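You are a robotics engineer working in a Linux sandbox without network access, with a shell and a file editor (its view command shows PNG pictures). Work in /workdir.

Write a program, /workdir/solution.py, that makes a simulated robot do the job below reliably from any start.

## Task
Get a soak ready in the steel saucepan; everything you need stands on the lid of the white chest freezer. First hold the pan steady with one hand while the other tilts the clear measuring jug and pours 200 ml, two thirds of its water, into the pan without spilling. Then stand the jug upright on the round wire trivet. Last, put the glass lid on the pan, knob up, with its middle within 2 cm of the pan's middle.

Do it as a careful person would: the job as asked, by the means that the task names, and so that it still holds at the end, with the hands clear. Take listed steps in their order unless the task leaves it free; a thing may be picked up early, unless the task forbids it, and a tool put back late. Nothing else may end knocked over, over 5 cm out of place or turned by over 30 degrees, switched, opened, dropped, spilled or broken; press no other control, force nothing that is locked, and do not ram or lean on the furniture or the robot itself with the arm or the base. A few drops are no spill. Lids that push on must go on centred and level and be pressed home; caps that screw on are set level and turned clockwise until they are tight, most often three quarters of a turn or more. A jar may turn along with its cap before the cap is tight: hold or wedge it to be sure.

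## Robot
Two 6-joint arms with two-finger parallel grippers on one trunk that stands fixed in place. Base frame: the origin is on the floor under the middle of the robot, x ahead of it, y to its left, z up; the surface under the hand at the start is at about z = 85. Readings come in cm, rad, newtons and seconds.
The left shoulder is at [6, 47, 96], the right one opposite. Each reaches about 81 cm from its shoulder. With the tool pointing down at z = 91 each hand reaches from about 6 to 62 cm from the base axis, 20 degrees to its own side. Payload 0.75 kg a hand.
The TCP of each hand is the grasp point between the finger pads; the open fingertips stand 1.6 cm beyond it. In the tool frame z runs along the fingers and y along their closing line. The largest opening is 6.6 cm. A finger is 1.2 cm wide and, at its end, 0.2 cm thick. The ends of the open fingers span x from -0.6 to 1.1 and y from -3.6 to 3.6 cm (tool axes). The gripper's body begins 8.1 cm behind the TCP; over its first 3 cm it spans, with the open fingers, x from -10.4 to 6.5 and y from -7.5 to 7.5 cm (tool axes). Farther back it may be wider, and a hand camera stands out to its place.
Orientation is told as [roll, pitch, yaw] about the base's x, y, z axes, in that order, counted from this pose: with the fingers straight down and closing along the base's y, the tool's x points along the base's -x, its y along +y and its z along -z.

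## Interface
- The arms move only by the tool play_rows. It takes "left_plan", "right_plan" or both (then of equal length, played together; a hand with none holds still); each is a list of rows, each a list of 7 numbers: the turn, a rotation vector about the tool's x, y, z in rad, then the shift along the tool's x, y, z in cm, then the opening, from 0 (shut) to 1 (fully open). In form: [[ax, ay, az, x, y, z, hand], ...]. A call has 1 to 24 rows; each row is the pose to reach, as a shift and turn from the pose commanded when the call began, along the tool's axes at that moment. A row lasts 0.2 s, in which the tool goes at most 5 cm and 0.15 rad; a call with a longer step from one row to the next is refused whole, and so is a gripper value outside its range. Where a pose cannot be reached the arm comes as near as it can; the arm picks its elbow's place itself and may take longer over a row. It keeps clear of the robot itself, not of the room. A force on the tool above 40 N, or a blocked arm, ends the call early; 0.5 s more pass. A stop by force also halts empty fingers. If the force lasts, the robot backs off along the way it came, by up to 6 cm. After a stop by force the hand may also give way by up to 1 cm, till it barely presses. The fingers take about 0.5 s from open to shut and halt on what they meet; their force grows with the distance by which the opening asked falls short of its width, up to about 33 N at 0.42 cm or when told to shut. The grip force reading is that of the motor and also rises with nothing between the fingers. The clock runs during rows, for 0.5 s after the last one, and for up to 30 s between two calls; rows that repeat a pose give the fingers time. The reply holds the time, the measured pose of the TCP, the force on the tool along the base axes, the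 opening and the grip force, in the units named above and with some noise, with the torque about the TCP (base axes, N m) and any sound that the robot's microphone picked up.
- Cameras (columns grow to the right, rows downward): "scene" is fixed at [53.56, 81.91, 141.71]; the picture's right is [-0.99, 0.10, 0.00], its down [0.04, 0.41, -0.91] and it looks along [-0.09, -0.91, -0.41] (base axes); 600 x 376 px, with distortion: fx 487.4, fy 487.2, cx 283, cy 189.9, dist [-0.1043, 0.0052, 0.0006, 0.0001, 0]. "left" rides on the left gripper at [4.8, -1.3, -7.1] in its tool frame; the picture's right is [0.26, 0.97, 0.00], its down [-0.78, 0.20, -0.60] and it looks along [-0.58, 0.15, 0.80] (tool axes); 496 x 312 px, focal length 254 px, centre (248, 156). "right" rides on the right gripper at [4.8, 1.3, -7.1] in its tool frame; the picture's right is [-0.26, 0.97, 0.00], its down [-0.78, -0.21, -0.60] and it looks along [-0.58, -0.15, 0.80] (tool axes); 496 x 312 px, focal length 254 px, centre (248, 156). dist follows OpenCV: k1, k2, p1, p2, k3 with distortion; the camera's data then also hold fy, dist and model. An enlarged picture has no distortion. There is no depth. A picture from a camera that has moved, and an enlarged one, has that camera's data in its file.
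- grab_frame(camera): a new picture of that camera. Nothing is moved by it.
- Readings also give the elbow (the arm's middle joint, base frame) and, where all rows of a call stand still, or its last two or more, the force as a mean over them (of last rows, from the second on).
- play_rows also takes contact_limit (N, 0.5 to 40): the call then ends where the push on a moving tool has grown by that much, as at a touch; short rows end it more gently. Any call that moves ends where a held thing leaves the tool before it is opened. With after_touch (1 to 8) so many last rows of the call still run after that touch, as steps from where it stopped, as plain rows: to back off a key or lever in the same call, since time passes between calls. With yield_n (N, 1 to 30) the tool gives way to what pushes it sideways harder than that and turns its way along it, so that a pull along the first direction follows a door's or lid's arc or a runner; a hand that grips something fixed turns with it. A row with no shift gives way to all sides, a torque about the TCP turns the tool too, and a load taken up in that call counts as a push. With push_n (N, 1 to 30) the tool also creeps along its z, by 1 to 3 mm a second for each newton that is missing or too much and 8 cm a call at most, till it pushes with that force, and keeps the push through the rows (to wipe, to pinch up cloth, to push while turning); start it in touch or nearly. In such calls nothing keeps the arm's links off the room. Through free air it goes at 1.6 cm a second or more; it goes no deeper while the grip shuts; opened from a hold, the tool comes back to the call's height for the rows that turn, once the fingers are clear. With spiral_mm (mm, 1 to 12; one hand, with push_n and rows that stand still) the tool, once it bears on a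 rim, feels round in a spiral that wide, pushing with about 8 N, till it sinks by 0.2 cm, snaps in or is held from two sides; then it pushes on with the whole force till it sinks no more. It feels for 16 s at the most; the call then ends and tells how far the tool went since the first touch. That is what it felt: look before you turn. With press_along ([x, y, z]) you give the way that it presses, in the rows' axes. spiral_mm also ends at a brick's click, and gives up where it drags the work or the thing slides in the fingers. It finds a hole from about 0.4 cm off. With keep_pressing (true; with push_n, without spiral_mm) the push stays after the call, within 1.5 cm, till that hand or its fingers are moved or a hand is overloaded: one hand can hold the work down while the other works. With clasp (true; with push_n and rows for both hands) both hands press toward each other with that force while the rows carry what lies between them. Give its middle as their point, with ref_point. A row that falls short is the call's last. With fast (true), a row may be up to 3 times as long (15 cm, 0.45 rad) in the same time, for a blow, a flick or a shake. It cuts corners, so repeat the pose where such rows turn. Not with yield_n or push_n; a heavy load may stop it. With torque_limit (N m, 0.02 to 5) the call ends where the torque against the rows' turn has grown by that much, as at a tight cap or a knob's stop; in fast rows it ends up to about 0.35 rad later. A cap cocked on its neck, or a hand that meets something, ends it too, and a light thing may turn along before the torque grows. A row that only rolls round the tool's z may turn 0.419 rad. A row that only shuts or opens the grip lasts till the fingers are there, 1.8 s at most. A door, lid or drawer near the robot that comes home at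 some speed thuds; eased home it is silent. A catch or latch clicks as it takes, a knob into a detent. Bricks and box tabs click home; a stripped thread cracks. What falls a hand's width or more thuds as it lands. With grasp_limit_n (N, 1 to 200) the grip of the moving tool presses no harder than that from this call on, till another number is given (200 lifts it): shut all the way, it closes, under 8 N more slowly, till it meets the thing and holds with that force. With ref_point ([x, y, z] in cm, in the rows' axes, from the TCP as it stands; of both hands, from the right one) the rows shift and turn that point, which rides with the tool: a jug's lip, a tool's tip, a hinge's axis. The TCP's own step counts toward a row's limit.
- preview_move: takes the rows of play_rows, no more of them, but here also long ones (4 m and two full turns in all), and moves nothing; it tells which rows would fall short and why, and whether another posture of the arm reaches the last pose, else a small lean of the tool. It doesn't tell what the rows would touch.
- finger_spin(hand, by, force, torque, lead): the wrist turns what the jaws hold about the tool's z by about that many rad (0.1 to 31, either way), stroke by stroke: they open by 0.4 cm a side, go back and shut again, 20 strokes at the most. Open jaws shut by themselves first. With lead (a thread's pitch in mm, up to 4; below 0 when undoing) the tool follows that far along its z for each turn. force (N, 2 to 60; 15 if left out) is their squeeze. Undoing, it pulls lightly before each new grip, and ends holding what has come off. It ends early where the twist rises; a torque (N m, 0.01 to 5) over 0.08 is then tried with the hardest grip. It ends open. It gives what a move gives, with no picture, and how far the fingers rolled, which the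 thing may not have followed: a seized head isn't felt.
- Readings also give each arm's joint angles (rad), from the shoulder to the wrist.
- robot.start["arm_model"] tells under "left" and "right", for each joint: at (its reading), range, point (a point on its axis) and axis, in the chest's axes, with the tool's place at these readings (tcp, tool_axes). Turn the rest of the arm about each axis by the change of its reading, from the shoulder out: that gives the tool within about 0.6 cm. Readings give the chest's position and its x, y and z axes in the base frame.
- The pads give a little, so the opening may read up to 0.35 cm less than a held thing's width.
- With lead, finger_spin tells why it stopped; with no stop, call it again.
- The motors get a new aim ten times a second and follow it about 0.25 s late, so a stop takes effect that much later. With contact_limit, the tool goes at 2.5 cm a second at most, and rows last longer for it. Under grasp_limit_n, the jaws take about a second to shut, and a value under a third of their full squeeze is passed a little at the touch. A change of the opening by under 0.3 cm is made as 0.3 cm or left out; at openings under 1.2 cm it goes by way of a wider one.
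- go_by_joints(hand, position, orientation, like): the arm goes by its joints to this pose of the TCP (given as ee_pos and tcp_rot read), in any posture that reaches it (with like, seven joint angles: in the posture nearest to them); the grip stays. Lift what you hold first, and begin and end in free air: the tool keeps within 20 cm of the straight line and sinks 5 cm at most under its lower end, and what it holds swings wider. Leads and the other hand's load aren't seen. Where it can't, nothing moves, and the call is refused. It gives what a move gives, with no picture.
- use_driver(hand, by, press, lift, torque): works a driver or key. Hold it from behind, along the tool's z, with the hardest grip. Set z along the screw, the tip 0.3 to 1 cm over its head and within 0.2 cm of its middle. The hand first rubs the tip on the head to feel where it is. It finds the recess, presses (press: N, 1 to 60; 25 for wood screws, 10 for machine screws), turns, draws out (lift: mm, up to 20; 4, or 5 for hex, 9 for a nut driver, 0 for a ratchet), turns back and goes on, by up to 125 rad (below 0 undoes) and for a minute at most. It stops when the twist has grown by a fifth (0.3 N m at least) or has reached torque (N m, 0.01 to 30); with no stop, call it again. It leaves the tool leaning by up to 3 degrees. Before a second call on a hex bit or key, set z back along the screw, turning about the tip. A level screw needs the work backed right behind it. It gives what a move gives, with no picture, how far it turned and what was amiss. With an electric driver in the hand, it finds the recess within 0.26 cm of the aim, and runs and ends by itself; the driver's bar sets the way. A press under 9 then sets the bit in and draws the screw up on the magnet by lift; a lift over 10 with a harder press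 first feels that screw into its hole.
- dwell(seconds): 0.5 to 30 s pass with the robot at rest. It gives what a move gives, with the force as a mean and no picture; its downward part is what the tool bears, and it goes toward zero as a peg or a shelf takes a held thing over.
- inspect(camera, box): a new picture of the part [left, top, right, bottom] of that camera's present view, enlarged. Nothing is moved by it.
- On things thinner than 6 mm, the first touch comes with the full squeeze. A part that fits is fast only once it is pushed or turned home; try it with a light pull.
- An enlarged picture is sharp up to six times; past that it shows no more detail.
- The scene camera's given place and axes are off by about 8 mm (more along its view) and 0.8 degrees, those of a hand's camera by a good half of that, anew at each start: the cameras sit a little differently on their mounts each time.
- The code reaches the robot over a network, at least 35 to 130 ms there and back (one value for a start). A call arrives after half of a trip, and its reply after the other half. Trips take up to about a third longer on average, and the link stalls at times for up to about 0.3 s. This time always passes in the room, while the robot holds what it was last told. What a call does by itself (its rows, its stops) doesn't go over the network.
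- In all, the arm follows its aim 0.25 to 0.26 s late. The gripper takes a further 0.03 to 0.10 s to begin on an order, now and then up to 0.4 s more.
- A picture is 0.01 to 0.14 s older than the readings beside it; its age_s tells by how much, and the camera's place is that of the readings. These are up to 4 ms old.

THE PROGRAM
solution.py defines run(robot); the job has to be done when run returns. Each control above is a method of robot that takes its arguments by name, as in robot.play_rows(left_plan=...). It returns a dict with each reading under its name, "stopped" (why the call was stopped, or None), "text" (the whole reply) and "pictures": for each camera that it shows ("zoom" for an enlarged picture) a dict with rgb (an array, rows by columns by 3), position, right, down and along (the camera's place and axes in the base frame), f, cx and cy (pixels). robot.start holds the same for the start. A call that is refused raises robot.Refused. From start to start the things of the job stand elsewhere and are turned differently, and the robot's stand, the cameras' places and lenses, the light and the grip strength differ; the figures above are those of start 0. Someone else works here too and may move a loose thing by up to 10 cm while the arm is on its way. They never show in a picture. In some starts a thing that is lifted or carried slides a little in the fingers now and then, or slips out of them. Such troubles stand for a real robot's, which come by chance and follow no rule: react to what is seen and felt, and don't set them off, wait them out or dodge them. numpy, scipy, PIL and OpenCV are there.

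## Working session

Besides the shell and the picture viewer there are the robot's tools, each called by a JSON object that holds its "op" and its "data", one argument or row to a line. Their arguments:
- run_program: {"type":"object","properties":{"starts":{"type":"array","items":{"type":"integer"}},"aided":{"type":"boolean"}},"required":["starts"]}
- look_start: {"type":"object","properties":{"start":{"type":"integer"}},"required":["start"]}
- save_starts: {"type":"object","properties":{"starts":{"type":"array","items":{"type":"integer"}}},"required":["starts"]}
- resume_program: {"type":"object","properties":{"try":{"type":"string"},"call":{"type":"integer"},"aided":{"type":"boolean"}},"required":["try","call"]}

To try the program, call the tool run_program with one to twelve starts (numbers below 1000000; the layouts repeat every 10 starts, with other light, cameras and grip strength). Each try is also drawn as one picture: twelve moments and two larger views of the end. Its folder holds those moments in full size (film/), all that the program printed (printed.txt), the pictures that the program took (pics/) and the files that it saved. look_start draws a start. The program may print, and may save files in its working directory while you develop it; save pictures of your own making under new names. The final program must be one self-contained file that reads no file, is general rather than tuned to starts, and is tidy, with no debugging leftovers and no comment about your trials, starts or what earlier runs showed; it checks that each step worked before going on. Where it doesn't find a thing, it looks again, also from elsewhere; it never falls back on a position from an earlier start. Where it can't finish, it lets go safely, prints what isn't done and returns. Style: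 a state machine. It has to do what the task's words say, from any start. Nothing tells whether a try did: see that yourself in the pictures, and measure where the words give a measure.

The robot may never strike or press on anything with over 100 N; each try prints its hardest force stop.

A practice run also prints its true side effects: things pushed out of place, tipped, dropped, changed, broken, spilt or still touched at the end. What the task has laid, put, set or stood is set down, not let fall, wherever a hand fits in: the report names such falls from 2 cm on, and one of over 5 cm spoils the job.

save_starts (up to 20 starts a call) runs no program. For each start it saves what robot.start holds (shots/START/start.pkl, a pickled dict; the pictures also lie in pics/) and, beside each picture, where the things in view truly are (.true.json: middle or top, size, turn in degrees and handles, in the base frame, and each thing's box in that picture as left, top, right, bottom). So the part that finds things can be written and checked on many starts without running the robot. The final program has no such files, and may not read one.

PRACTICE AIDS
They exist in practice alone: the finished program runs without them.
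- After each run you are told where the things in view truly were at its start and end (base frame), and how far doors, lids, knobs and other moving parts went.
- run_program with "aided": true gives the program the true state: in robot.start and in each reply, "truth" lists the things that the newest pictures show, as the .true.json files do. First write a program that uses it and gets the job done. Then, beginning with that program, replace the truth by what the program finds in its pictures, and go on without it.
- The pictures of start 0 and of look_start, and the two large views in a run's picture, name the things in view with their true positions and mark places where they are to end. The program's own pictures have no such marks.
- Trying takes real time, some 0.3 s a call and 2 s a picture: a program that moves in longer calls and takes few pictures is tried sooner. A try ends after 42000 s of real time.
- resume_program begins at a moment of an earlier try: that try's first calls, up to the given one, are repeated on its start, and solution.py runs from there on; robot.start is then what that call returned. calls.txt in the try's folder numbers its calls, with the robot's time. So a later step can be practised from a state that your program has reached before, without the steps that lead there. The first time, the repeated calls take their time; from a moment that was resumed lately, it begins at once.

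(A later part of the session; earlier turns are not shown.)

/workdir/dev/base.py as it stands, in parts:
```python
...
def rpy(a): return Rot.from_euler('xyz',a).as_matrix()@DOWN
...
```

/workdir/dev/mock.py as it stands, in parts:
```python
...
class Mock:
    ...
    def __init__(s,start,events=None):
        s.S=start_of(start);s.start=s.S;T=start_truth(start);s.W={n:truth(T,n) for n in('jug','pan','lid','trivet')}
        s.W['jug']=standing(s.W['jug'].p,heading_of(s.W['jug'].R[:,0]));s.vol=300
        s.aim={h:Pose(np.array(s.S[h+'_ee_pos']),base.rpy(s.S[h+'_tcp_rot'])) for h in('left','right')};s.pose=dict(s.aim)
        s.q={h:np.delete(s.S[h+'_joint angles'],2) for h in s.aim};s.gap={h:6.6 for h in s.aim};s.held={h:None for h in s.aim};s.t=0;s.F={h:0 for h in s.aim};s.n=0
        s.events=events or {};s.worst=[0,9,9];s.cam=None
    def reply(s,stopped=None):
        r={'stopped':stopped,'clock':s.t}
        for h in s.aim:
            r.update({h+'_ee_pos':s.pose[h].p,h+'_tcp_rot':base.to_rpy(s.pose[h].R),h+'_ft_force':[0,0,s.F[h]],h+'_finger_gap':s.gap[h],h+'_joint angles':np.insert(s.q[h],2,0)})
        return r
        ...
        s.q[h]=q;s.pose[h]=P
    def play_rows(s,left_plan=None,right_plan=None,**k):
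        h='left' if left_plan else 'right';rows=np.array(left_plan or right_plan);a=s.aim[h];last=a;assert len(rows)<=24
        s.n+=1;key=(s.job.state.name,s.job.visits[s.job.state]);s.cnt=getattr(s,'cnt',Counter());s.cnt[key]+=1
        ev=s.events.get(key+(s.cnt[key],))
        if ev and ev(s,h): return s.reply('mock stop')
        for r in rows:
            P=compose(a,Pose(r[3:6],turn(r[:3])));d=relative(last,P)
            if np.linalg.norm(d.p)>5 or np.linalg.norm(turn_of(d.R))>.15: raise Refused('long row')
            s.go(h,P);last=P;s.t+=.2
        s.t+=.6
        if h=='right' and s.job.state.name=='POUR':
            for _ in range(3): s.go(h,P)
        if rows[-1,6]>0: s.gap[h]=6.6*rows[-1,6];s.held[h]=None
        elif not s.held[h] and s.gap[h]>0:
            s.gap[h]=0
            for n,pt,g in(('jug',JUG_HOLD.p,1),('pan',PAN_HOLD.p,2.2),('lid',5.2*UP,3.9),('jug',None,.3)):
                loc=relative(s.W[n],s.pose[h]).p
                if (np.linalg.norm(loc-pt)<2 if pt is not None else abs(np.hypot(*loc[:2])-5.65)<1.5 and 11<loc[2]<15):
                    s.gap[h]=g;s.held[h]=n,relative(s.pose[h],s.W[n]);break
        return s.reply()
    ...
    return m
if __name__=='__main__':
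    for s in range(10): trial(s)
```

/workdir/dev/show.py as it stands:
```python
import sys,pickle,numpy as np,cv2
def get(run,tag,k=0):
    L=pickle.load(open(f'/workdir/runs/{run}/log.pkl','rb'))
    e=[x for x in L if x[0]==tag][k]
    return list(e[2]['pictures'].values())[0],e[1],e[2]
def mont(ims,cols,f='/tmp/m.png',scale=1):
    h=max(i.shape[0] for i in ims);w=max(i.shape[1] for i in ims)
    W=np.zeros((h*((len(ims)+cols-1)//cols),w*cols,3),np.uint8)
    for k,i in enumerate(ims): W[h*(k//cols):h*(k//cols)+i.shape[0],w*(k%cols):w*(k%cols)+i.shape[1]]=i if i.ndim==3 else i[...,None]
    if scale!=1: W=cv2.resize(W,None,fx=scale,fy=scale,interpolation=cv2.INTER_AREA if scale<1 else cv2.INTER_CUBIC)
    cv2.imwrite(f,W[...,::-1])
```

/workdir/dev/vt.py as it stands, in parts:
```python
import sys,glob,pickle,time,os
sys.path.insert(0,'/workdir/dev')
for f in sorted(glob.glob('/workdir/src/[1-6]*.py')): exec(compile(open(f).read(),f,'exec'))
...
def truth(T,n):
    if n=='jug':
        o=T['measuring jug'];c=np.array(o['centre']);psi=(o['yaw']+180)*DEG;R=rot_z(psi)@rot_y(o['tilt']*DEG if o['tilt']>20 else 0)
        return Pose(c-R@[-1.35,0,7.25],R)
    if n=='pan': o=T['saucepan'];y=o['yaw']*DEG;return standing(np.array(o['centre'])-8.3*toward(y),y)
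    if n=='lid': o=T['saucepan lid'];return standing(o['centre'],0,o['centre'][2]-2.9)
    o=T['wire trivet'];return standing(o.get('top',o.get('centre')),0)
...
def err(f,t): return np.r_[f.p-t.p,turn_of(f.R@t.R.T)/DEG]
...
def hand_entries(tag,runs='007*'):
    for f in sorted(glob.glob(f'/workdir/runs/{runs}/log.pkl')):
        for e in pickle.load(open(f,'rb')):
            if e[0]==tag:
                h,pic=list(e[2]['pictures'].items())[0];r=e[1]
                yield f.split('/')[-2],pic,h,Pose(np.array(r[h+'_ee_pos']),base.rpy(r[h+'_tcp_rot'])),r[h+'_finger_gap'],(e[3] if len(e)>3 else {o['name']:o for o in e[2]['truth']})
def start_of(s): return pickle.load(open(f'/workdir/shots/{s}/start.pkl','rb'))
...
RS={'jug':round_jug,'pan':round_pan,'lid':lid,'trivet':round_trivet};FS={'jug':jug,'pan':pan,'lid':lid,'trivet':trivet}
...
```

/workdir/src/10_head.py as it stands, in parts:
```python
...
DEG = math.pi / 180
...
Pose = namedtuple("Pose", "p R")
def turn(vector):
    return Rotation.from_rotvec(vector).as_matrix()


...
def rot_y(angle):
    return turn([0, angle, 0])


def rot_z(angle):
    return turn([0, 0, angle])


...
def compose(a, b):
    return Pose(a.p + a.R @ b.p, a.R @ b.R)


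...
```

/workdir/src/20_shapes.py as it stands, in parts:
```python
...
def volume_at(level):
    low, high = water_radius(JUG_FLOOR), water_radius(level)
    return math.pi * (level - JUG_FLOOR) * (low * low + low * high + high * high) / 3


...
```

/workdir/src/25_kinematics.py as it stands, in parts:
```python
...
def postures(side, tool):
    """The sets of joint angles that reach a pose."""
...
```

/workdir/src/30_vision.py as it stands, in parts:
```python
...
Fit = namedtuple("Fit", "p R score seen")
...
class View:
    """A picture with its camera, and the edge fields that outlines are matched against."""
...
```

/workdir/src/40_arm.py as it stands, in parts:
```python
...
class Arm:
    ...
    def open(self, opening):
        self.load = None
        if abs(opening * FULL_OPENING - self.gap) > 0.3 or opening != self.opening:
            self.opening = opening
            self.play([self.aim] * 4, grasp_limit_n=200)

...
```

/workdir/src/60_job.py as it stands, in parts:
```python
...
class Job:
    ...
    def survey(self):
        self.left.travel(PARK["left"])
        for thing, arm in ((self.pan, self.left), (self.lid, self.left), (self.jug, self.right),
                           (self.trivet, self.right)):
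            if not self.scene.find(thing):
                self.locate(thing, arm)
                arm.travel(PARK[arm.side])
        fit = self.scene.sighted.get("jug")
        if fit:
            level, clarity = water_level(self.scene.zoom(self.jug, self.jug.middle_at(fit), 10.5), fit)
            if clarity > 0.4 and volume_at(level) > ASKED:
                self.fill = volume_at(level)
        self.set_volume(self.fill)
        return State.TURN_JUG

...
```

{"op": "run_program", "data": {
  "starts": [100,101,102,103,104,105,106,107,108,109],
  "aided": true
}}

```text
start 100: the program ran to its end; ended at 153 s after 151 calls; force stops 0; side effects: none; picture: runs/008_start100/film.png
truly, at the start (base frame, cm): saucepan middle [38.7, 12.3, 89.9], turned -180.0 degrees; measuring jug middle [39.6, -18.0, 92.2], turned -107.0 degrees; wire trivet top [63.0, -10.0, 86.5], turned 145.0 degrees; saucepan lid middle [72.1, 14.0, 87.9], turned -13.0 degrees; chest freezer lid middle [53.8, 10.0, 82.2], turned to -0.0 degrees (shut 0.0, open 80.0); wire trivet middle [63.0, -10.0, 85.7], turned -180.0 degrees
truly, at the end (base frame, cm): saucepan middle [38.7, 12.5, 89.9], turned 179.0 degrees; measuring jug middle [62.6, -10.7, 93.7], turned -97.0 degrees; saucepan lid middle [46.2, 11.3, 96.9], turned -41.0 degrees
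truly, parts that move: chest freezer lid turns from 0 (shut) to 80 (open) degrees: -0 at the start, -0 to -0 on the way, -0 at the end
Poured 0 ml.
TAKE_LID: the lid is no longer where it was
The lid is 0.4 cm from the pan's middle.
Done.
survey@3/0.0 turn_jug@13/1.5 hold_pan@16/5.8 take_jug@33/24.6 pour@50/43.6 measure@60/58.0 place_jug@63/60.9 check_jug@79/76.9 leave_pan@86/83.4 take_lid@96/94.3 take_lid@113/111.7 place_lid@129/126.6 check_lid@149/151.4 finish@150/151.4 153.3

start 101: the program ran to its end; ended at 160 s after 157 calls; force stops 0; side effects: none; picture: runs/008_start101/film.png
truly, at the start (base frame, cm): saucepan middle [38.7, 12.3, 89.9], turned -180.0 degrees; measuring jug middle [34.6, -8.8, 92.2], turned -82.0 degrees; wire trivet top [63.0, -10.0, 86.5], turned 145.0 degrees; saucepan lid middle [70.8, 18.1, 87.9], turned -50.0 degrees; chest freezer lid middle [53.8, 10.0, 82.2], turned to -0.0 degrees (shut 0.0, open 80.0)
truly, at the end (base frame, cm): saucepan middle [38.5, 12.5, 89.9], turned 180.0 degrees; measuring jug middle [62.5, -10.6, 93.7], turned -99.0 degrees; saucepan lid middle [45.8, 11.6, 96.9], turned -67.0 degrees
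truly, parts that move: chest freezer lid turns from 0 (shut) to 80 (open) degrees: -0 at the start, -0 to -0 on the way, -0 at the end
Poured 0 ml.
PLACE_LID: the left arm was stopped: stopped in row 12 (left hand): the held thing left the tool; the commanded pose is now the measured one
Recovering: the left hand does not hold the lid
The lid is 0.5 cm from the pan's middle.
Done.
survey@3/0.0 turn_jug@13/1.4 hold_pan@16/5.6 take_jug@31/22.6 pour@48/41.8 measure@58/55.5 place_jug@61/58.3 check_jug@75/71.3 leave_pan@81/76.9 take_lid@90/86.8 place_lid@106/102.4 place_lid@113/114.2 take_lid@113/114.2 place_lid@129/129.3 check_lid@155/157.8 finish@156/157.8 159.7

start 102: the program ran to its end; ended at 137 s after 135 calls; force stops 0; side effects: spilled 24 ml or g; something was spilt; picture: runs/008_start102/film.png
truly, at the start (base frame, cm): saucepan middle [38.7, 7.3, 89.9], turned -180.0 degrees; measuring jug middle [36.9, -12.5, 92.2], turned -99.0 degrees; wire trivet top [63.0, -15.0, 86.5], turned 145.0 degrees; saucepan lid middle [71.9, 20.4, 87.9], turned -110.0 degrees; chest freezer lid middle [53.8, 5.0, 82.2], turned to -0.0 degrees (shut 0.0, open 80.0)
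truly, at the end (base frame, cm): saucepan middle [38.7, 7.3, 89.9], turned 180.0 degrees; measuring jug middle [62.8, -16.1, 93.7], turned -91.0 degrees; saucepan lid middle [46.3, 7.1, 96.9], turned -147.0 degrees
truly, parts that move: chest freezer lid turns from 0 (shut) to 80 (open) degrees: -0 at the start, -0 to -0 on the way, -0 at the end
Poured 0 ml.
The lid is 0.4 cm from the pan's middle.
Done.
survey@3/0.0 turn_jug@13/1.7 hold_pan@16/6.1 take_jug@29/22.2 pour@47/42.6 measure@57/56.5 place_jug@63/62.3 check_jug@78/76.2 leave_pan@86/82.5 take_lid@93/91.1 place_lid@108/106.4 check_lid@133/134.9 finish@134/134.9 136.9

start 103: the program ran to its end; ended at 164 s after 155 calls; force stops 0; side effects: none; picture: runs/008_start103/film.png
truly, at the start (base frame, cm): saucepan middle [38.7, 7.3, 89.9], turned -180.0 degrees; measuring jug middle [39.3, -19.6, 92.2], turned 158.0 degrees; wire trivet top [63.0, -15.0, 86.5], turned 145.0 degrees; saucepan lid middle [68.2, 14.4, 87.9], turned -103.0 degrees; chest freezer lid middle [53.8, 5.0, 82.2], turned to -0.0 degrees (shut 0.0, open 80.0)
truly, at the end (base frame, cm): saucepan middle [38.7, 7.3, 89.9], turned 179.0 degrees; measuring jug middle [62.9, -16.6, 93.7], turned -105.0 degrees; saucepan lid middle [46.2, 6.2, 96.9], turned -131.0 degrees
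truly, parts that move: chest freezer lid turns from 0 (shut) to 80 (open) degrees: -0 at the start, -0 to -0 on the way, -0 at the end
Poured 0 ml.
The lid is 0.4 cm from the pan's middle.
Done.
survey@3/0.0 turn_jug@13/1.4 turn_jug@38/35.9 hold_pan@41/37.5 take_jug@56/54.8 pour@75/75.4 measure@85/88.6 place_jug@88/91.4 check_jug@102/105.2 leave_pan@108/111.1 take_lid@115/119.1 place_lid@132/136.2 check_lid@153/161.8 finish@154/161.8 163.7

start 104: the program ran to its end; ended at 129 s after 127 calls; force stops 0; side effects: none; picture: runs/008_start104/film.png
truly, at the start (base frame, cm): saucepan middle [38.7, 12.3, 89.9], turned -180.0 degrees; measuring jug middle [35.1, -8.8, 92.2], turned -99.0 degrees; wire trivet top [63.0, -10.0, 86.5], turned 145.0 degrees; saucepan lid middle [67.9, 15.4, 87.9], turned -180.0 degrees; chest freezer lid middle [53.8, 10.0, 82.2], turned to -0.0 degrees (shut 0.0, open 80.0)
truly, at the end (base frame, cm): saucepan middle [38.8, 12.3, 89.9], turned 180.0 degrees; measuring jug middle [62.9, -11.2, 93.7], turned -97.0 degrees; saucepan lid middle [46.0, 12.4, 96.9], turned 154.0 degrees
truly, parts that move: chest freezer lid turns from 0 (shut) to 80 (open) degrees: -0 at the start, -0 to -0 on the way, -0 at the end
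Poured 0 ml.
The lid is 0.7 cm from the pan's middle.
Done.
survey@3/0.0 turn_jug@13/1.8 hold_pan@16/6.6 take_jug@28/21.1 pour@45/40.6 measure@55/54.4 place_jug@58/56.8 check_jug@72/70.3 leave_pan@79/77.2 take_lid@86/85.0 place_lid@102/100.8 check_lid@125/126.8 finish@126/126.8 128.7

start 105: the program ran to its end; ended at 166 s after 160 calls; force stops 0; side effects: none; picture: runs/008_start105/film.png
truly, at the start (base frame, cm): saucepan middle [38.7, 12.3, 89.9], turned -180.0 degrees; measuring jug middle [42.8, -8.0, 92.2], turned 92.0 degrees; wire trivet top [63.0, -10.0, 86.5], turned 145.0 degrees; saucepan lid middle [72.1, 22.9, 87.9], turned 86.0 degrees; chest freezer lid middle [53.8, 10.0, 82.2], turned to -0.0 degrees (shut 0.0, open 80.0)
truly, at the end (base frame, cm): saucepan middle [38.8, 12.3, 89.9], turned 180.0 degrees; measuring jug middle [63.9, -11.5, 93.7], turned -81.0 degrees; saucepan lid middle [47.7, 13.4, 96.9], turned 56.0 degrees
truly, parts that move: chest freezer lid turns from 0 (shut) to 80 (open) degrees: -0 at the start, -0 to -0 on the way, -0 at the end
Poured 0 ml.
The lid is 0.2 cm from the pan's middle.
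Done.
survey@3/0.0 turn_jug@13/1.4 turn_jug@38/37.1 hold_pan@41/38.7 take_jug@55/55.0 pour@74/75.5 measure@84/89.3 place_jug@90/94.6 check_jug@103/107.0 leave_pan@109/112.9 take_lid@116/120.7 place_lid@132/136.0 check_lid@158/164.3 finish@159/164.3 166.2

start 106: the program ran to its end; ended at 135 s after 136 calls; force stops 0; side effects: none; picture: runs/008_start106/film.png
truly, at the start (base frame, cm): saucepan middle [38.7, 2.2, 89.9], turned 180.0 degrees; measuring jug middle [37.6, -20.7, 92.2], turned -106.0 degrees; wire trivet top [63.0, -20.0, 86.5], turned 145.0 degrees; saucepan lid middle [70.4, 11.5, 87.9], turned -55.0 degrees; chest freezer lid middle [53.8, 0.0, 82.2], turned to -0.0 degrees (shut 0.0, open 80.0)
truly, at the end (base frame, cm): saucepan middle [38.7, 2.3, 89.9], turned 180.0 degrees; measuring jug middle [62.6, -22.0, 93.7], turned -106.0 degrees; saucepan lid middle [46.0, 2.0, 96.9], turned -101.0 degrees
truly, parts that move: chest freezer lid turns from 0 (shut) to 80 (open) degrees: -0 at the start, -0 to -0 on the way, -0 at the end
Poured 0 ml.
The lid is 1.2 cm from the pan's middle.
Done.
survey@3/0.0 turn_jug@13/2.1 hold_pan@16/6.0 take_jug@33/24.4 pour@50/43.7 measure@60/57.4 place_jug@63/60.2 check_jug@77/73.4 leave_pan@83/79.3 take_lid@90/87.1 place_lid@107/103.5 check_lid@134/132.8 finish@135/132.8 134.7

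start 107: the program ran to its end; ended at 162 s after 152 calls; force stops 0; side effects: none; picture: runs/008_start107/film.png
truly, at the start (base frame, cm): saucepan middle [38.7, 12.2, 89.9], turned 180.0 degrees; measuring jug middle [41.1, -16.8, 92.2], turned -67.0 degrees; wire trivet top [63.0, -10.0, 86.5], turned 145.0 degrees; saucepan lid middle [70.0, 26.1, 87.9], turned -54.0 degrees; chest freezer lid middle [53.8, 10.0, 82.2], turned to -0.0 degrees (shut 0.0, open 80.0)
truly, at the end (base frame, cm): saucepan middle [38.8, 12.2, 89.9], turned -180.0 degrees; measuring jug middle [63.2, -11.9, 93.7], turned -100.0 degrees; saucepan lid middle [46.6, 12.0, 96.8], turned -94.0 degrees
truly, parts that move: chest freezer lid turns from 0 (shut) to 80 (open) degrees: -0 at the start, -0 to -0 on the way, -0 at the end
Poured 0 ml.
The lid is 0.4 cm from the pan's middle.
Done.
survey@3/0.0 turn_jug@13/1.6 turn_jug@40/35.7 hold_pan@43/37.2 take_jug@57/53.6 pour@76/75.4 measure@86/89.2 place_jug@89/92.0 check_jug@102/105.0 leave_pan@109/112.1 take_lid@116/120.2 place_lid@132/136.6 check_lid@150/159.7 finish@151/159.7 161.8

start 108: the program ran to its end; ended at 253 s after 249 calls; force stops 0; side effects: spilled 63 ml or g; something was spilt; picture: runs/008_start108/film.png
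truly, at the start (base frame, cm): saucepan middle [38.7, 12.3, 89.9], turned -180.0 degrees; measuring jug middle [37.4, -13.0, 92.2], turned 168.0 degrees; wire trivet top [63.0, -10.0, 86.5], turned 145.0 degrees; saucepan lid middle [69.0, 27.0, 87.9], turned 75.0 degrees; chest freezer lid middle [53.8, 10.0, 82.2], turned to -0.0 degrees (shut 0.0, open 80.0)
truly, at the end (base frame, cm): saucepan middle [38.8, 12.5, 89.9], turned -179.0 degrees; measuring jug middle [63.3, -11.4, 93.7], turned -99.0 degrees; wire trivet top [63.0, -10.0, 86.5], turned 145.0 degrees; saucepan lid middle [46.3, 12.5, 96.9], turned -6.0 degrees
truly, parts that move: chest freezer lid turns from 0 (shut) to 80 (open) degrees: -0 at the start, -0 to -0 on the way, -0 at the end
TURN_JUG: the right arm was stopped: stopped in row 9 (right hand): the held thing left the tool; the commanded pose is now the measured one
Recovering: the right hand does not hold the jug
Poured 0 ml.
PLACE_LID: nothing bears the lid
The lid is 1.8 cm from the pan's middle.
The lid is 1.0 cm from the pan's middle.
Done.
survey@3/0.0 turn_jug@13/1.6 turn_jug@35/30.5 turn_jug@61/62.7 hold_pan@65/66.1 take_jug@77/81.7 pour@98/102.7 measure@108/115.9 place_jug@111/118.7 check_jug@125/132.0 leave_pan@137/141.3 take_lid@144/149.3 place_lid@159/164.4 place_lid@181/188.2 check_lid@207/213.7 leave_pan@208/213.7 take_lid@211/215.2 place_lid@229/230.4 check_lid@247/251.1 finish@248/251.1 252.9

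start 109: the program ran to its end; ended at 172 s after 162 calls; force stops 0; side effects: none; picture: runs/008_start109/film.png
truly, at the start (base frame, cm): saucepan middle [38.7, 7.2, 89.9], turned 180.0 degrees; measuring jug middle [39.5, -12.1, 92.2], turned -156.0 degrees; wire trivet top [63.0, -15.0, 86.5], turned 145.0 degrees; saucepan lid middle [69.4, 17.8, 87.9], turned -26.0 degrees; chest freezer lid middle [53.8, 5.0, 82.2], turned to -0.0 degrees (shut 0.0, open 80.0)
truly, at the end (base frame, cm): saucepan middle [38.7, 7.4, 89.9], turned 180.0 degrees; measuring jug middle [63.1, -16.3, 93.7], turned -102.0 degrees; saucepan lid middle [46.5, 7.4, 96.9], turned -58.0 degrees
truly, parts that move: chest freezer lid turns from 0 (shut) to 80 (open) degrees: -0 at the start, -0 to -0 on the way, -0 at the end
Poured 0 ml.
The lid is 0.4 cm from the pan's middle.
Done.
survey@3/0.0 turn_jug@13/1.9 turn_jug@40/36.5 hold_pan@43/38.5 take_jug@59/57.6 pour@75/76.6 measure@85/90.5 place_jug@88/93.4 check_jug@101/106.8 leave_pan@108/114.0 take_lid@115/122.6 place_lid@136/141.8 check_lid@160/170.2 finish@161/170.2 172.2
```

```bash
cd /workdir; cat > dev/lg.py <<'E'
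import sys;sys.path.insert(0,'/workdir/dev')
from vt import *
import base
def load(run): return pickle.load(open(f'/workdir/runs/{run}/log.pkl','rb'))
def runs(pat): return [f.split('/')[-2] for f in sorted(glob.glob(f'/workdir/runs/{pat}/log.pkl'))]
def tool_of(r,h): return Pose(np.array(r[h+'_ee_pos']),base.rpy(r[h+'_tcp_rot']))
def tj(T):
    o=T['measuring jug'];c=np.array(o['centre']);h=np.array(o['handles'][0])-c;t=o['tilt']*DEG
    psi=np.arctan2(-h[1],-h[0]);e=np.arctan2(h[2],np.hypot(h[0],h[1]))-np.arctan2(.75,8.05)
    if t>35*DEG: psi=(o['yaw']+180)*DEG;e=t
    R=rot_z(psi)@rot_y(e);return Pose(c-R@[-1.35,0,7.25],R)
def tru(T,n): return tj(T) if n=='jug' else truth(T,n)
def pics(L):
    "yields (call entry, view with the mask used, fits made on it)"
    cur=None
    for e in L:
        if e['kind']=='call' and e['reply'].get('pictures'):
            if cur: yield cur
            cur=(e,[])
        elif e['kind']=='fit' and cur: cur[1].append(e)
    if cur: yield cur
def view_of(e,f=None):
    v=View(list(e['reply']['pictures'].values())[0])
    if f: v.eye=f['eye'].copy();v.clear=np.unpackbits(f['clear'])[:v.clear.size].reshape(v.clear.shape).astype(np.float32)
    return v
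def res(f):
    r=f['result'];r=r[0] if isinstance(r,list) else r
    return Fit(**r) if isinstance(r,dict) else r
def trace(run,a=0,b=999,fits=True):
    for e in load(run):
        if e['kind']=='call':
            n=e['n'];T=e['truth']
            if not a<=n<=b: continue
            r=e['reply'];kw=e['kw']
            if 'clock' in r:
                h=kw.get('hand') or('left' if 'left_plan' in kw else 'right');rows=kw.get(h+'_plan')
                print(n,e['state'],e['name'][:4],h[0],len(rows) if rows else '',r['clock'],np.array(r[h+'_ee_pos']),'gap',r[h+'_finger_gap'],'F',np.array(r[h+'_ft_force']),'q',np.delete(r[h+'_joint angles'],2),r['stopped'] or '')
            else: print(n,e['state'],e['name'],kw.get('camera'),{k.split()[-1][:3]:(o.get('centre'),o.get('yaw'),o.get('tilt')) for o in r.get('truth',[]) for k in [o['name']] if k in('measuring jug','saucepan lid')} if not fits else '')
        elif e['kind']=='fit' and a<=n<=b and fits:
            f=res(e);nm=e['shape'].replace('round_','')
            if e['fn']=='water_level': print('     water',round(volume_at(f[0])),round(f[1],2));continue
            if nm not in RS: continue
            t=tru(T,nm);print('    ',e['fn'],e['shape'],f'{f.score:.2f} {f.seen:.2f}',err(f,t)[:3],np.round(err(f,t)[3:],1),f"cpu {e['cpu']:.1f}")
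if __name__=='__main__': trace(sys.argv[1],*map(int,sys.argv[2:]))
E
python3 dev/lg.py 008_start102 28 80 | cut -c1-190; ls runs/008_start102/film; du -sh runs/008_start102
```

```text
28 HOLD_PAN play l 6 17.8 [25.27  6.3  93.89] gap 6.61 F [ 0.6 -4.5  6.5] q [ 1.35  0.27  1.72 -0.61  1.07  1.58] 
29 HOLD_PAN play l 7 22.2 [25.36  6.33 93.64] gap 2.17 F [-0.2 -4.5  5.3] q [ 1.35  0.28  1.73 -0.62  1.07  1.58] 
30 TAKE_JUG play r 4 23.8 [ 34.23 -14.34 108.57] gap 4.29 F [5.3 7.6 2.6] q [ 0.86  0.29  1.09  0.    1.79 -0.03] 
31 TAKE_JUG go_b r  25.9 [ 17.81 -11.88 108.82] gap 4.29 F [-1.6 15.5  2.6] q [ 1.68  0.09  1.65 -0.91  1.7   1.83] 
32 TAKE_JUG play r 5 27.5 [ 17.81 -12.21  96.95] gap 4.29 F [-1.4  2.5  4.7] q [ 1.69  0.2   1.92 -0.92  1.45  2.16] 
33 TAKE_JUG play r 1 28.3 [ 17.89 -12.15  96.95] gap 4.29 F [ 0.8 -2.1  3.1] q [ 1.69  0.21  1.92 -0.92  1.45  2.17] 
34 TAKE_JUG grab_frame right 
     fit_near jug 0.50 0.72 [-0.75  1.91  0.14] [0.6 0.1 1.4] cpu 0.3
     fit_near jug 0.49 0.72 [-0.75  1.91  0.14] [0.6 0.  1.3] cpu 0.3
35 TAKE_JUG play r 5 30.6 [ 25.69 -17.86  97.1 ] gap 4.29 F [-0.5  2.   4.3] q [ 1.56  0.23  2.21 -1.35  1.51  2.46] 
36 TAKE_JUG play r 1 31.4 [ 26.09 -18.07  96.79] gap 4.29 F [-0.9 -1.2  2.8] q [ 1.55  0.25  2.22 -1.36  1.52  2.48] 
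37 TAKE_JUG grab_frame right 
     fit_near jug 0.59 0.22 [-0.89  1.08 -0.51] [-1.5  0.1  1.1] cpu 0.3
     fit_near jug 0.59 0.21 [-0.97  1.34 -0.32] [0.  0.4 1.2] cpu 0.3
38 TAKE_JUG play r 3 33.2 [ 30.6  -19.04  95.75] gap 4.29 F [-1.6  2.8  4.8] q [ 1.41  0.27  2.24 -1.48  1.44  2.48] 
39 TAKE_JUG grab_frame right 
     fit_near jug 0.54 0.14 [-0.96  1.13 -0.37] [-0.5  0.2  1.3] cpu 0.3
     fit_near jug 0.54 0.14 [-0.94  1.08 -0.41] [-0.8  0.   1.2] cpu 0.3
40 TAKE_JUG inspect scene 
     fit_near round_jug 0.54 0.73 [-0.09  2.37  0.54] [ 0.9 -0.8  1.5] cpu 0.2
     fit_turned jug 0.58 0.80 [-0.12  2.35  0.57] [ 1.  -0.8  1.4] cpu 0.1
41 TAKE_JUG play r 6 36.1 [ 35.5  -20.17  94.39] gap 4.29 F [-3.1 -3.4  4.7] q [ 1.24  0.3   2.24 -1.61  1.32  2.51] 
42 TAKE_JUG play r 1 36.9 [ 35.54 -20.14  94.41] gap 4.29 F [-3.6 -8.4  3.5] q [ 1.24  0.3   2.24 -1.61  1.32  2.51] 
43 TAKE_JUG play r 1 37.6 [ 35.58 -20.05  94.51] gap 4.29 F [-2.5 -7.6 -1.2] q [ 1.24  0.3   2.24 -1.61  1.33  2.51] 
44 TAKE_JUG play r 7 39.6 [ 35.73 -19.55  94.82] gap 0.61 F [ -3.1 -10.6   3.5] q [ 1.24  0.31  2.21 -1.61  1.33  2.51] 
45 TAKE_JUG play r 6 41.4 [ 35.48 -19.45  97.39] gap 0.61 F [  0.8  -0.5 -14.3] q [ 1.25  0.24  2.19 -1.56  1.33  2.34] 
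46 TAKE_JUG play r 3 42.6 [ 35.45 -19.36  99.26] gap 0.61 F [  2.2  10.1 -11.9] q [ 1.25  0.18  2.19 -1.56  1.33  2.36] 
47 TAKE_JUG inspect scene 
     fit_near jug 0.54 0.80 [-0.27  2.17  0.5 ] [0.5 0.2 0.9] cpu 0.2
48 POUR play r 9 45.3 [ 52.3  -23.98 101.39] gap 0.61 F [-11.4  -6.9  -2.9] q [ 0.61  0.15  2.14 -2.46  0.65  2.71] 
49 POUR inspect scene 
     fit_near jug 0.44 0.50 [0.77 2.58 0.07] [-1.6 -0.4  2.6] cpu 0.2
50 POUR play r 9 48.0 [ 50.78 -15.81 108.68] gap 0.49 F [ -8.2 -12.7  -4.8] q [ 0.87  0.19  1.81 -1.79  0.8   1.42] 
51 POUR play r 3 49.2 [ 50.   -13.86 109.64] gap 0.49 F [ -8.8 -13.   -5.7] q [ 0.93  0.23  1.74 -1.74  0.88  1.26] 
52 POUR inspect scene 
     fit_near jug 0.55 0.50 [-0.58  1.99  0.14] [ 1.1  3.  -2.8] cpu 0.3
53 POUR play r 4 51.0 [ 50.47 -10.82 110.98] gap 0.49 F [-10.2 -12.5  -4.5] q [ 0.93  0.27  1.67 -1.82  0.83  1.15] 
54 POUR inspect scene 
     fit_near jug 0.53 0.50 [-0.6   1.42  0.61] [-0.5  0.8 -2.3] cpu 0.3
55 POUR play r 1 52.4 [ 50.49 -10.1  111.11] gap 0.49 F [-2.7 -0.9 -0.3] q [ 0.93  0.28  1.67 -1.87  0.81  1.17] 
56 POUR play r 4 53.8 [ 50.65 -10.19 111.01] gap 0.49 F [ 0.   4.4 -0.3] q [ 0.93  0.28  1.67 -1.88  0.81  1.19] 
57 POUR play r 10 56.5 [ 52.75 -23.64 101.95] gap 0.49 F [0.1 2.7 1.4] q [ 0.62  0.21  2.14 -2.54  0.82  2.73] 
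58 MEASURE play r 6 58.3 [ 61.81 -21.7  100.78] gap 0.49 F [-11.5 -10.   -0.3] q [ 0.67  0.56  1.59 -1.98  0.93  2.28] 
59 MEASURE dwel r  59.4 [ 61.93 -21.63 100.74] gap 0.49 F [-11.9 -11.4  -1.2] q [ 0.67  0.56  1.58 -1.97  0.93  2.27] 
60 MEASURE inspect scene 
     fit_near jug 0.61 0.51 [0.13 2.25 0.95] [ 0.8 -0.7 -0.5] cpu 0.3
     water 447 0.03
61 MEASURE play r 4 61.2 [ 58.51 -20.25 101.21] gap 0.49 F [-13.3 -14.5  -2.8] q [ 0.81  0.72  1.28 -1.6   1.36  1.99] 
62 MEASURE dwel r  62.3 [ 58.52 -20.22 101.24] gap 0.49 F [-12.5 -15.3  -2.3] q [ 0.81  0.72  1.27 -1.6   1.36  1.99] 
63 MEASURE inspect scene 
     fit_near jug 0.65 0.81 [-0.14  2.02  1.11] [ 0.7 -0.6  0.3] cpu 0.3
     water 270 0.55
64 PLACE_JUG inspect scene 
     fit_near round_trivet 0.57 1.00 [0.75 2.97 0.05] [ 0.6 -1.4  1. ] cpu 0.1
     fit_turned trivet 0.60 1.00 [0.78 2.99 0.01] [   2.1    1.2 -180. ] cpu 0.0
65 PLACE_JUG play r 4 64.4 [ 62.44 -22.75  97.87] gap 0.49 F [ 16.   12.4 -11.3] q [ 0.65  0.61  1.58 -1.96  0.94  2.28] 
66 PLACE_JUG inspect scene 
     fit_near jug 0.57 0.53 [-0.45  1.99  1.14] [1.1 1.5 0.1] cpu 0.3
67 PLACE_JUG play r 3 66.0 [ 62.3  -22.74 100.22] gap 0.49 F [ 16.5  11.9 -10.8] q [ 0.65  0.56  1.59 -1.98  0.93  2.28] 
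68 PLACE_JUG inspect scene 
     fit_near round_trivet 0.38 1.00 [0.11 1.94 0.57] [  0.    0.3 180. ] cpu 0.1
     fit_turned trivet 0.32 1.00 [0.1  1.9  0.64] [ -0.3   0.2 173. ] cpu 0.0
69 PLACE_JUG inspect scene 
     find_round round_trivet 0.54 1.00 [-0.17  1.96  0.76] [ -0.3  -0.9 -12.3] cpu 0.2
70 PLACE_JUG inspect scene 
     fit_near round_trivet 0.43 1.00 [0.05 1.85 0.65] [ -0.4  -0.3 -12.3] cpu 0.1
     fit_turned trivet 0.47 1.00 [-0.68  1.19  1.5 ] [  -0.1    0.4 -178.4] cpu 0.0
71 PLACE_JUG play r 3 67.8 [ 62.11 -22.85 100.3 ] gap 0.49 F [ 5.7  4.2 -2.2] q [ 0.65  0.56  1.61 -2.01  0.95  2.33] 
72 PLACE_JUG play r 2 68.8 [ 62.03 -22.86 100.28] gap 0.46 F [2.6 2.4 0.3] q [ 0.65  0.56  1.61 -2.02  0.96  2.35] 
73 PLACE_JUG play r 2 69.8 [ 62.   -22.83  99.73] gap 0.46 F [2.1 1.8 1.7] q [ 0.65  0.57  1.62 -2.04  0.96  2.37] 
74 PLACE_JUG play r 2 70.8 [ 61.9  -22.93  99.27] gap 0.46 F [1.6 1.1 1.5] q [ 0.65  0.58  1.63 -2.04  0.97  2.38] 
75 PLACE_JUG play r 1 71.6 [ 61.88 -23.    99.14] gap 0.46 F [ 0.1 -0.3 -2.6] q [ 0.65  0.58  1.63 -2.04  0.97  2.38] 
76 PLACE_JUG play r 4 73.2 [ 61.85 -22.95  99.13] gap 3.34 F [ 2.3  0.5 -1.8] q [ 0.65  0.58  1.63 -2.04  0.97  2.39] 
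77 PLACE_JUG play r 6 75.0 [ 55.39 -21.85  99.07] gap 3.34 F [12.1  9.2 -6.7] q [ 0.77  0.48  1.83 -2.    1.09  2.44] 
78 PLACE_JUG play r 3 76.2 [ 55.3  -21.87 107.51] gap 3.34 F [-1.  -0.5 -8. ] q [ 0.77  0.32  1.76 -1.86  1.02  2.18] 
79 CHECK_JUG inspect scene 
     fit_near round_jug 0.49 0.84 [-0.26  2.02  0.92] [  0.5  -0.2 -11. ] cpu 0.2
     fit_turned jug 0.50 0.80 [-0.56  1.67  1.19] [0.3 0.1 0.2] cpu 0.1
80 CHECK_JUG go_b r  79.5 [ 52.19 -22.39 108.99] gap 3.34 F [-12.4  -5.8  -6.8] q [ 0.49  0.37  0.99  0.    1.45 -0.02] 
00_0s.png
01_6s.png
02_18s.png
03_36s.png
04_48s.png
05_59s.png
06_70s.png
07_80s.png
08_93s.png
09_114s.png
10_128s.png
11_137s.png
51M	runs/008_start102
```

View /workdir/runs/008_start102/film.png

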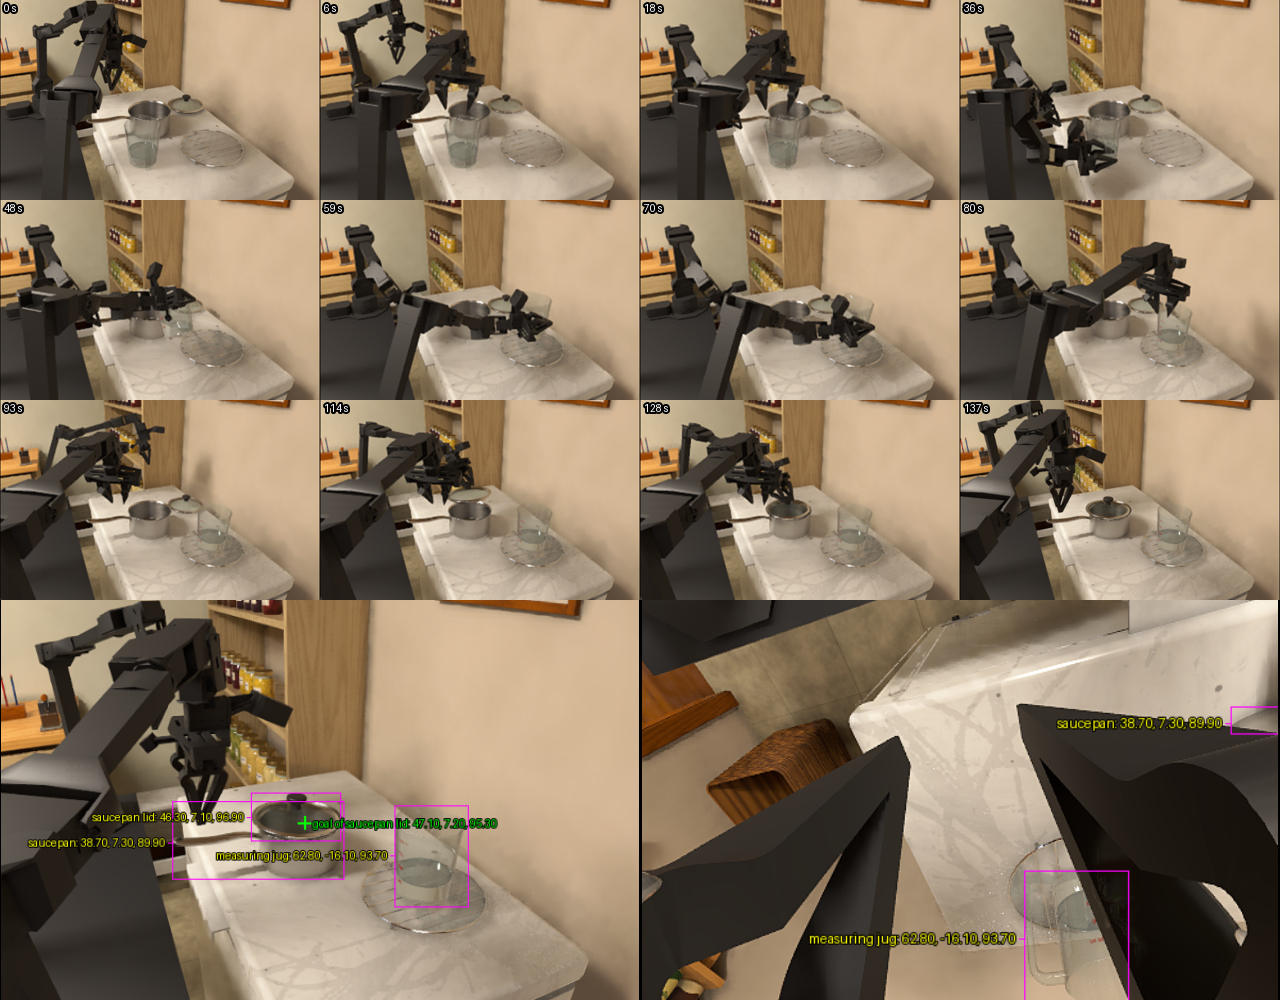

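```bash
cd /workdir; cat > /tmp/a.py <<'E'
import sys;sys.path.insert(0,'/workdir/dev')
from lg import *
run=sys.argv[1];ns=list(map(int,sys.argv[2:]))
ims=[]
for e,fs in pics(load(run)):
    if e['n'] in ns:
        im=list(e['reply']['pictures'].values())[0]['rgb'].copy();o=e['truth']['measuring jug']
        cv2.putText(im,f"{e['n']} {e['state']} tilt {o['tilt']}",(5,20),0,.6,(255,255,0),2);ims.append(im)
mont(ims,3 if len(ims)>4 else 2,scale=.85 if len(ims)>4 else 1)
E
python3 /tmp/a.py 008_start102 40 47 49 52 54 63; python3 - <<'E'
import sys;sys.path.insert(0,'/workdir/dev')
from lg import *
for e in load('008_start102'):
    if e['kind']=='call' and 44<=e['n']<=62 and 'clock' in e['reply']:
        o=e['truth']['measuring jug'];print(e['n'],o['centre'],o['tilt'],o['yaw'],[l for l in e['reply']['text'].split('\n') if not l.startswith(('left','right','chest','clock'))])
E
```

```text
44 [37.0, -12.5, 92.3] 1 -100.0 []
45 [36.7, -12.6, 94.1] 6 -101.0 []
46 [36.8, -12.3, 96.5] 2 -100.0 []
48 [50.6, -16.8, 98.8] 9 -81.0 []
50 [49.2, -12.1, 101.4] 36 -81.0 []
51 [48.7, -10.9, 101.8] 43 -83.0 []
53 [49.4, -9.1, 102.7] 50 -79.0 []
55 [49.6, -8.5, 102.7] 51 -79.0 []
56 [49.7, -8.5, 102.7] 50 -79.0 []
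57 [51.1, -16.7, 99.0] 1 -81.0 []
58 [62.8, -14.5, 97.6] 0 -101.0 []
59 [62.9, -14.5, 97.6] 0 -101.0 []
61 [62.4, -13.9, 97.7] 2 -124.0 []
62 [62.5, -13.9, 97.7] 2 -124.0 []
```

View /tmp/m.png

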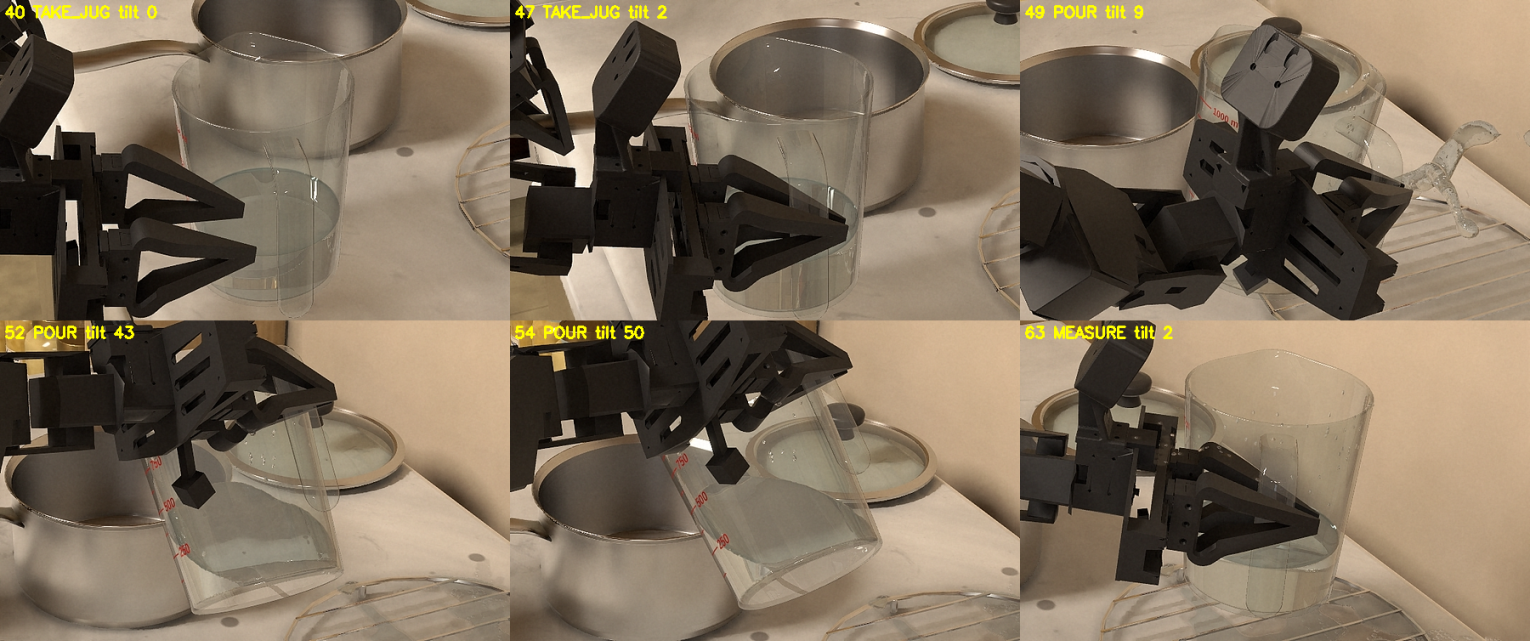

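```bash
cd /workdir; cat > /tmp/b.py <<'E'
import sys;sys.path.insert(0,'/workdir/dev')
from lg import *
def aims(L,h):
    aim=None
    for e in L:
        if e['kind']!='call': continue
        kw=e['kw'];r=e['reply']
        if e['name']=='go_by_joints' and kw['hand']==h: aim=Pose(np.array(kw['position']),base.rpy(kw['orientation']));yield e,[aim]
        elif h+'_plan' in kw and aim is not None:
            rows=[compose(aim,Pose(np.array(x[3:6]),turn(x[:3]))) for x in kw[h+'_plan']];aim=tool_of(r,h) if r['stopped'] else rows[-1];yield e,rows
if __name__=='__main__':
  for run in runs('008*'):
    L=load(run);first=True
    for e,rows in aims(L,'right'):
        if e['state']=='POUR' and first:
            first=False;m=tool_of(e['reply'],'right');o=e['truth']['measuring jug']
            print(run,e['n'],'read-aim',err(m,rows[-1]),'tilt',o['tilt'],np.delete(e['reply']['right_joint angles'],2),postures('right',rows[-1])[0])
            if run.endswith('102'):
                for a in rows: print('    ',a.p,postures('right',a))
E
python3 /tmp/b.py; python3 /tmp/a.py 008_start102 49
```

```text
008_start100 51 read-aim [-0.54 -0.02 -1.86 -2.95  1.07  0.6 ] tilt 3 [ 0.61  0.4   1.75 -2.76  0.36  2.91] [ 0.61  0.39  1.73 -2.78  0.36  2.96]
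008_start101 49 read-aim [-0.36 -0.24 -1.76 -2.67  1.14  0.6 ] tilt 1 [ 0.69  0.33  1.85 -2.27  0.5   2.56] [ 0.69  0.31  1.82 -2.26  0.5   2.58]
008_start102 48 read-aim [-0.38 -0.19 -1.64 -1.88  1.18  0.23] tilt 9 [ 0.61  0.15  2.14 -2.46  0.65  2.71] [ 0.61  0.14  2.11 -2.44  0.64  2.71]
     [ 37.45 -19.95 101.32] [array([ 1.18,  0.12,  2.21, -1.66,  1.26,  2.4 ]), array([ 1.18,  0.12,  2.21,  1.48, -1.26, -0.74])]
     [ 39.28 -20.7  101.48] [array([ 1.11,  0.1 ,  2.23, -1.74,  1.18,  2.43]), array([ 1.11,  0.1 ,  2.23,  1.4 , -1.18, -0.72])]
     [ 41.12 -21.45 101.64] [array([ 1.04,  0.09,  2.25, -1.83,  1.1 ,  2.46]), array([ 1.04,  0.09,  2.25,  1.31, -1.1 , -0.69])]
     [ 43.07 -21.79 101.88] [array([ 0.96,  0.08,  2.24, -1.92,  1.02,  2.47]), array([ 0.96,  0.08,  2.24,  1.22, -1.02, -0.67])]
     [ 45.02 -22.12 102.11] [array([ 0.89,  0.09,  2.23, -2.01,  0.94,  2.5 ]), array([ 0.89,  0.09,  2.23,  1.13, -0.94, -0.64])]
     [ 46.98 -22.46 102.34] [array([ 0.82,  0.09,  2.21, -2.1 ,  0.86,  2.53]), array([ 0.82,  0.09,  2.21,  1.04, -0.86, -0.61])]
     [ 48.88 -22.9  102.57] [array([ 0.74,  0.1 ,  2.18, -2.21,  0.78,  2.58]), array([ 0.74,  0.1 ,  2.18,  0.93, -0.78, -0.56])]
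     [ 50.78 -23.35 102.8 ] [array([ 0.68,  0.12,  2.15, -2.32,  0.71,  2.64]), array([ 0.68,  0.12,  2.15,  0.82, -0.71, -0.51])]
     [ 52.68 -23.79 103.03] [array([ 0.61,  0.14,  2.11, -2.44,  0.64,  2.71]), array([ 0.61,  0.14,  2.11,  0.7 , -0.64, -0.43])]
008_start103 76 read-aim [-0.56  0.09 -1.38 -2.5   1.48  0.22] tilt 1 [ 0.64  0.21  2.05 -2.27  0.63  2.55] [ 0.63  0.2   2.03 -2.3   0.63  2.6 ]
008_start104 46 read-aim [-0.35 -0.11 -1.77 -2.78  1.02  0.14] tilt 4 [ 0.65  0.36  1.87 -2.59  0.61  2.87] [ 0.65  0.35  1.85 -2.6   0.61  2.9 ]
008_start105 75 read-aim [-0.36 -0.15 -1.75 -2.7   1.33  0.22] tilt 2 [ 0.66  0.33  1.87 -2.32  0.57  2.67] [ 0.65  0.32  1.85 -2.33  0.57  2.7 ]
008_start106 51 read-aim [-0.54 -0.14 -1.35 -2.44  1.3   0.17] tilt 2 [ 0.61  0.09  2.24 -2.29  0.72  2.67] [ 0.61  0.08  2.21 -2.3   0.71  2.7 ]
008_start107 77 read-aim [-0.4  -0.24 -1.54 -2.64  1.16  0.27] tilt 6 [ 0.66  0.27  1.96 -2.37  0.59  2.65] [ 0.66  0.27  1.93 -2.38  0.59  2.68]
008_start108 99 read-aim [-0.47  0.05 -1.82 -2.55  1.07  0.25] tilt 10 [ 0.63  0.33  1.83 -2.54  0.53  2.87] [ 0.62  0.32  1.81 -2.55  0.52  2.9 ]
008_start109 76 read-aim [-0.32 -0.05 -2.41 -3.12  1.96  0.05] tilt 4 [ 0.61  0.23  2.02 -2.49  0.62  2.67] [ 0.61  0.2   1.99 -2.51  0.62  2.71]
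```

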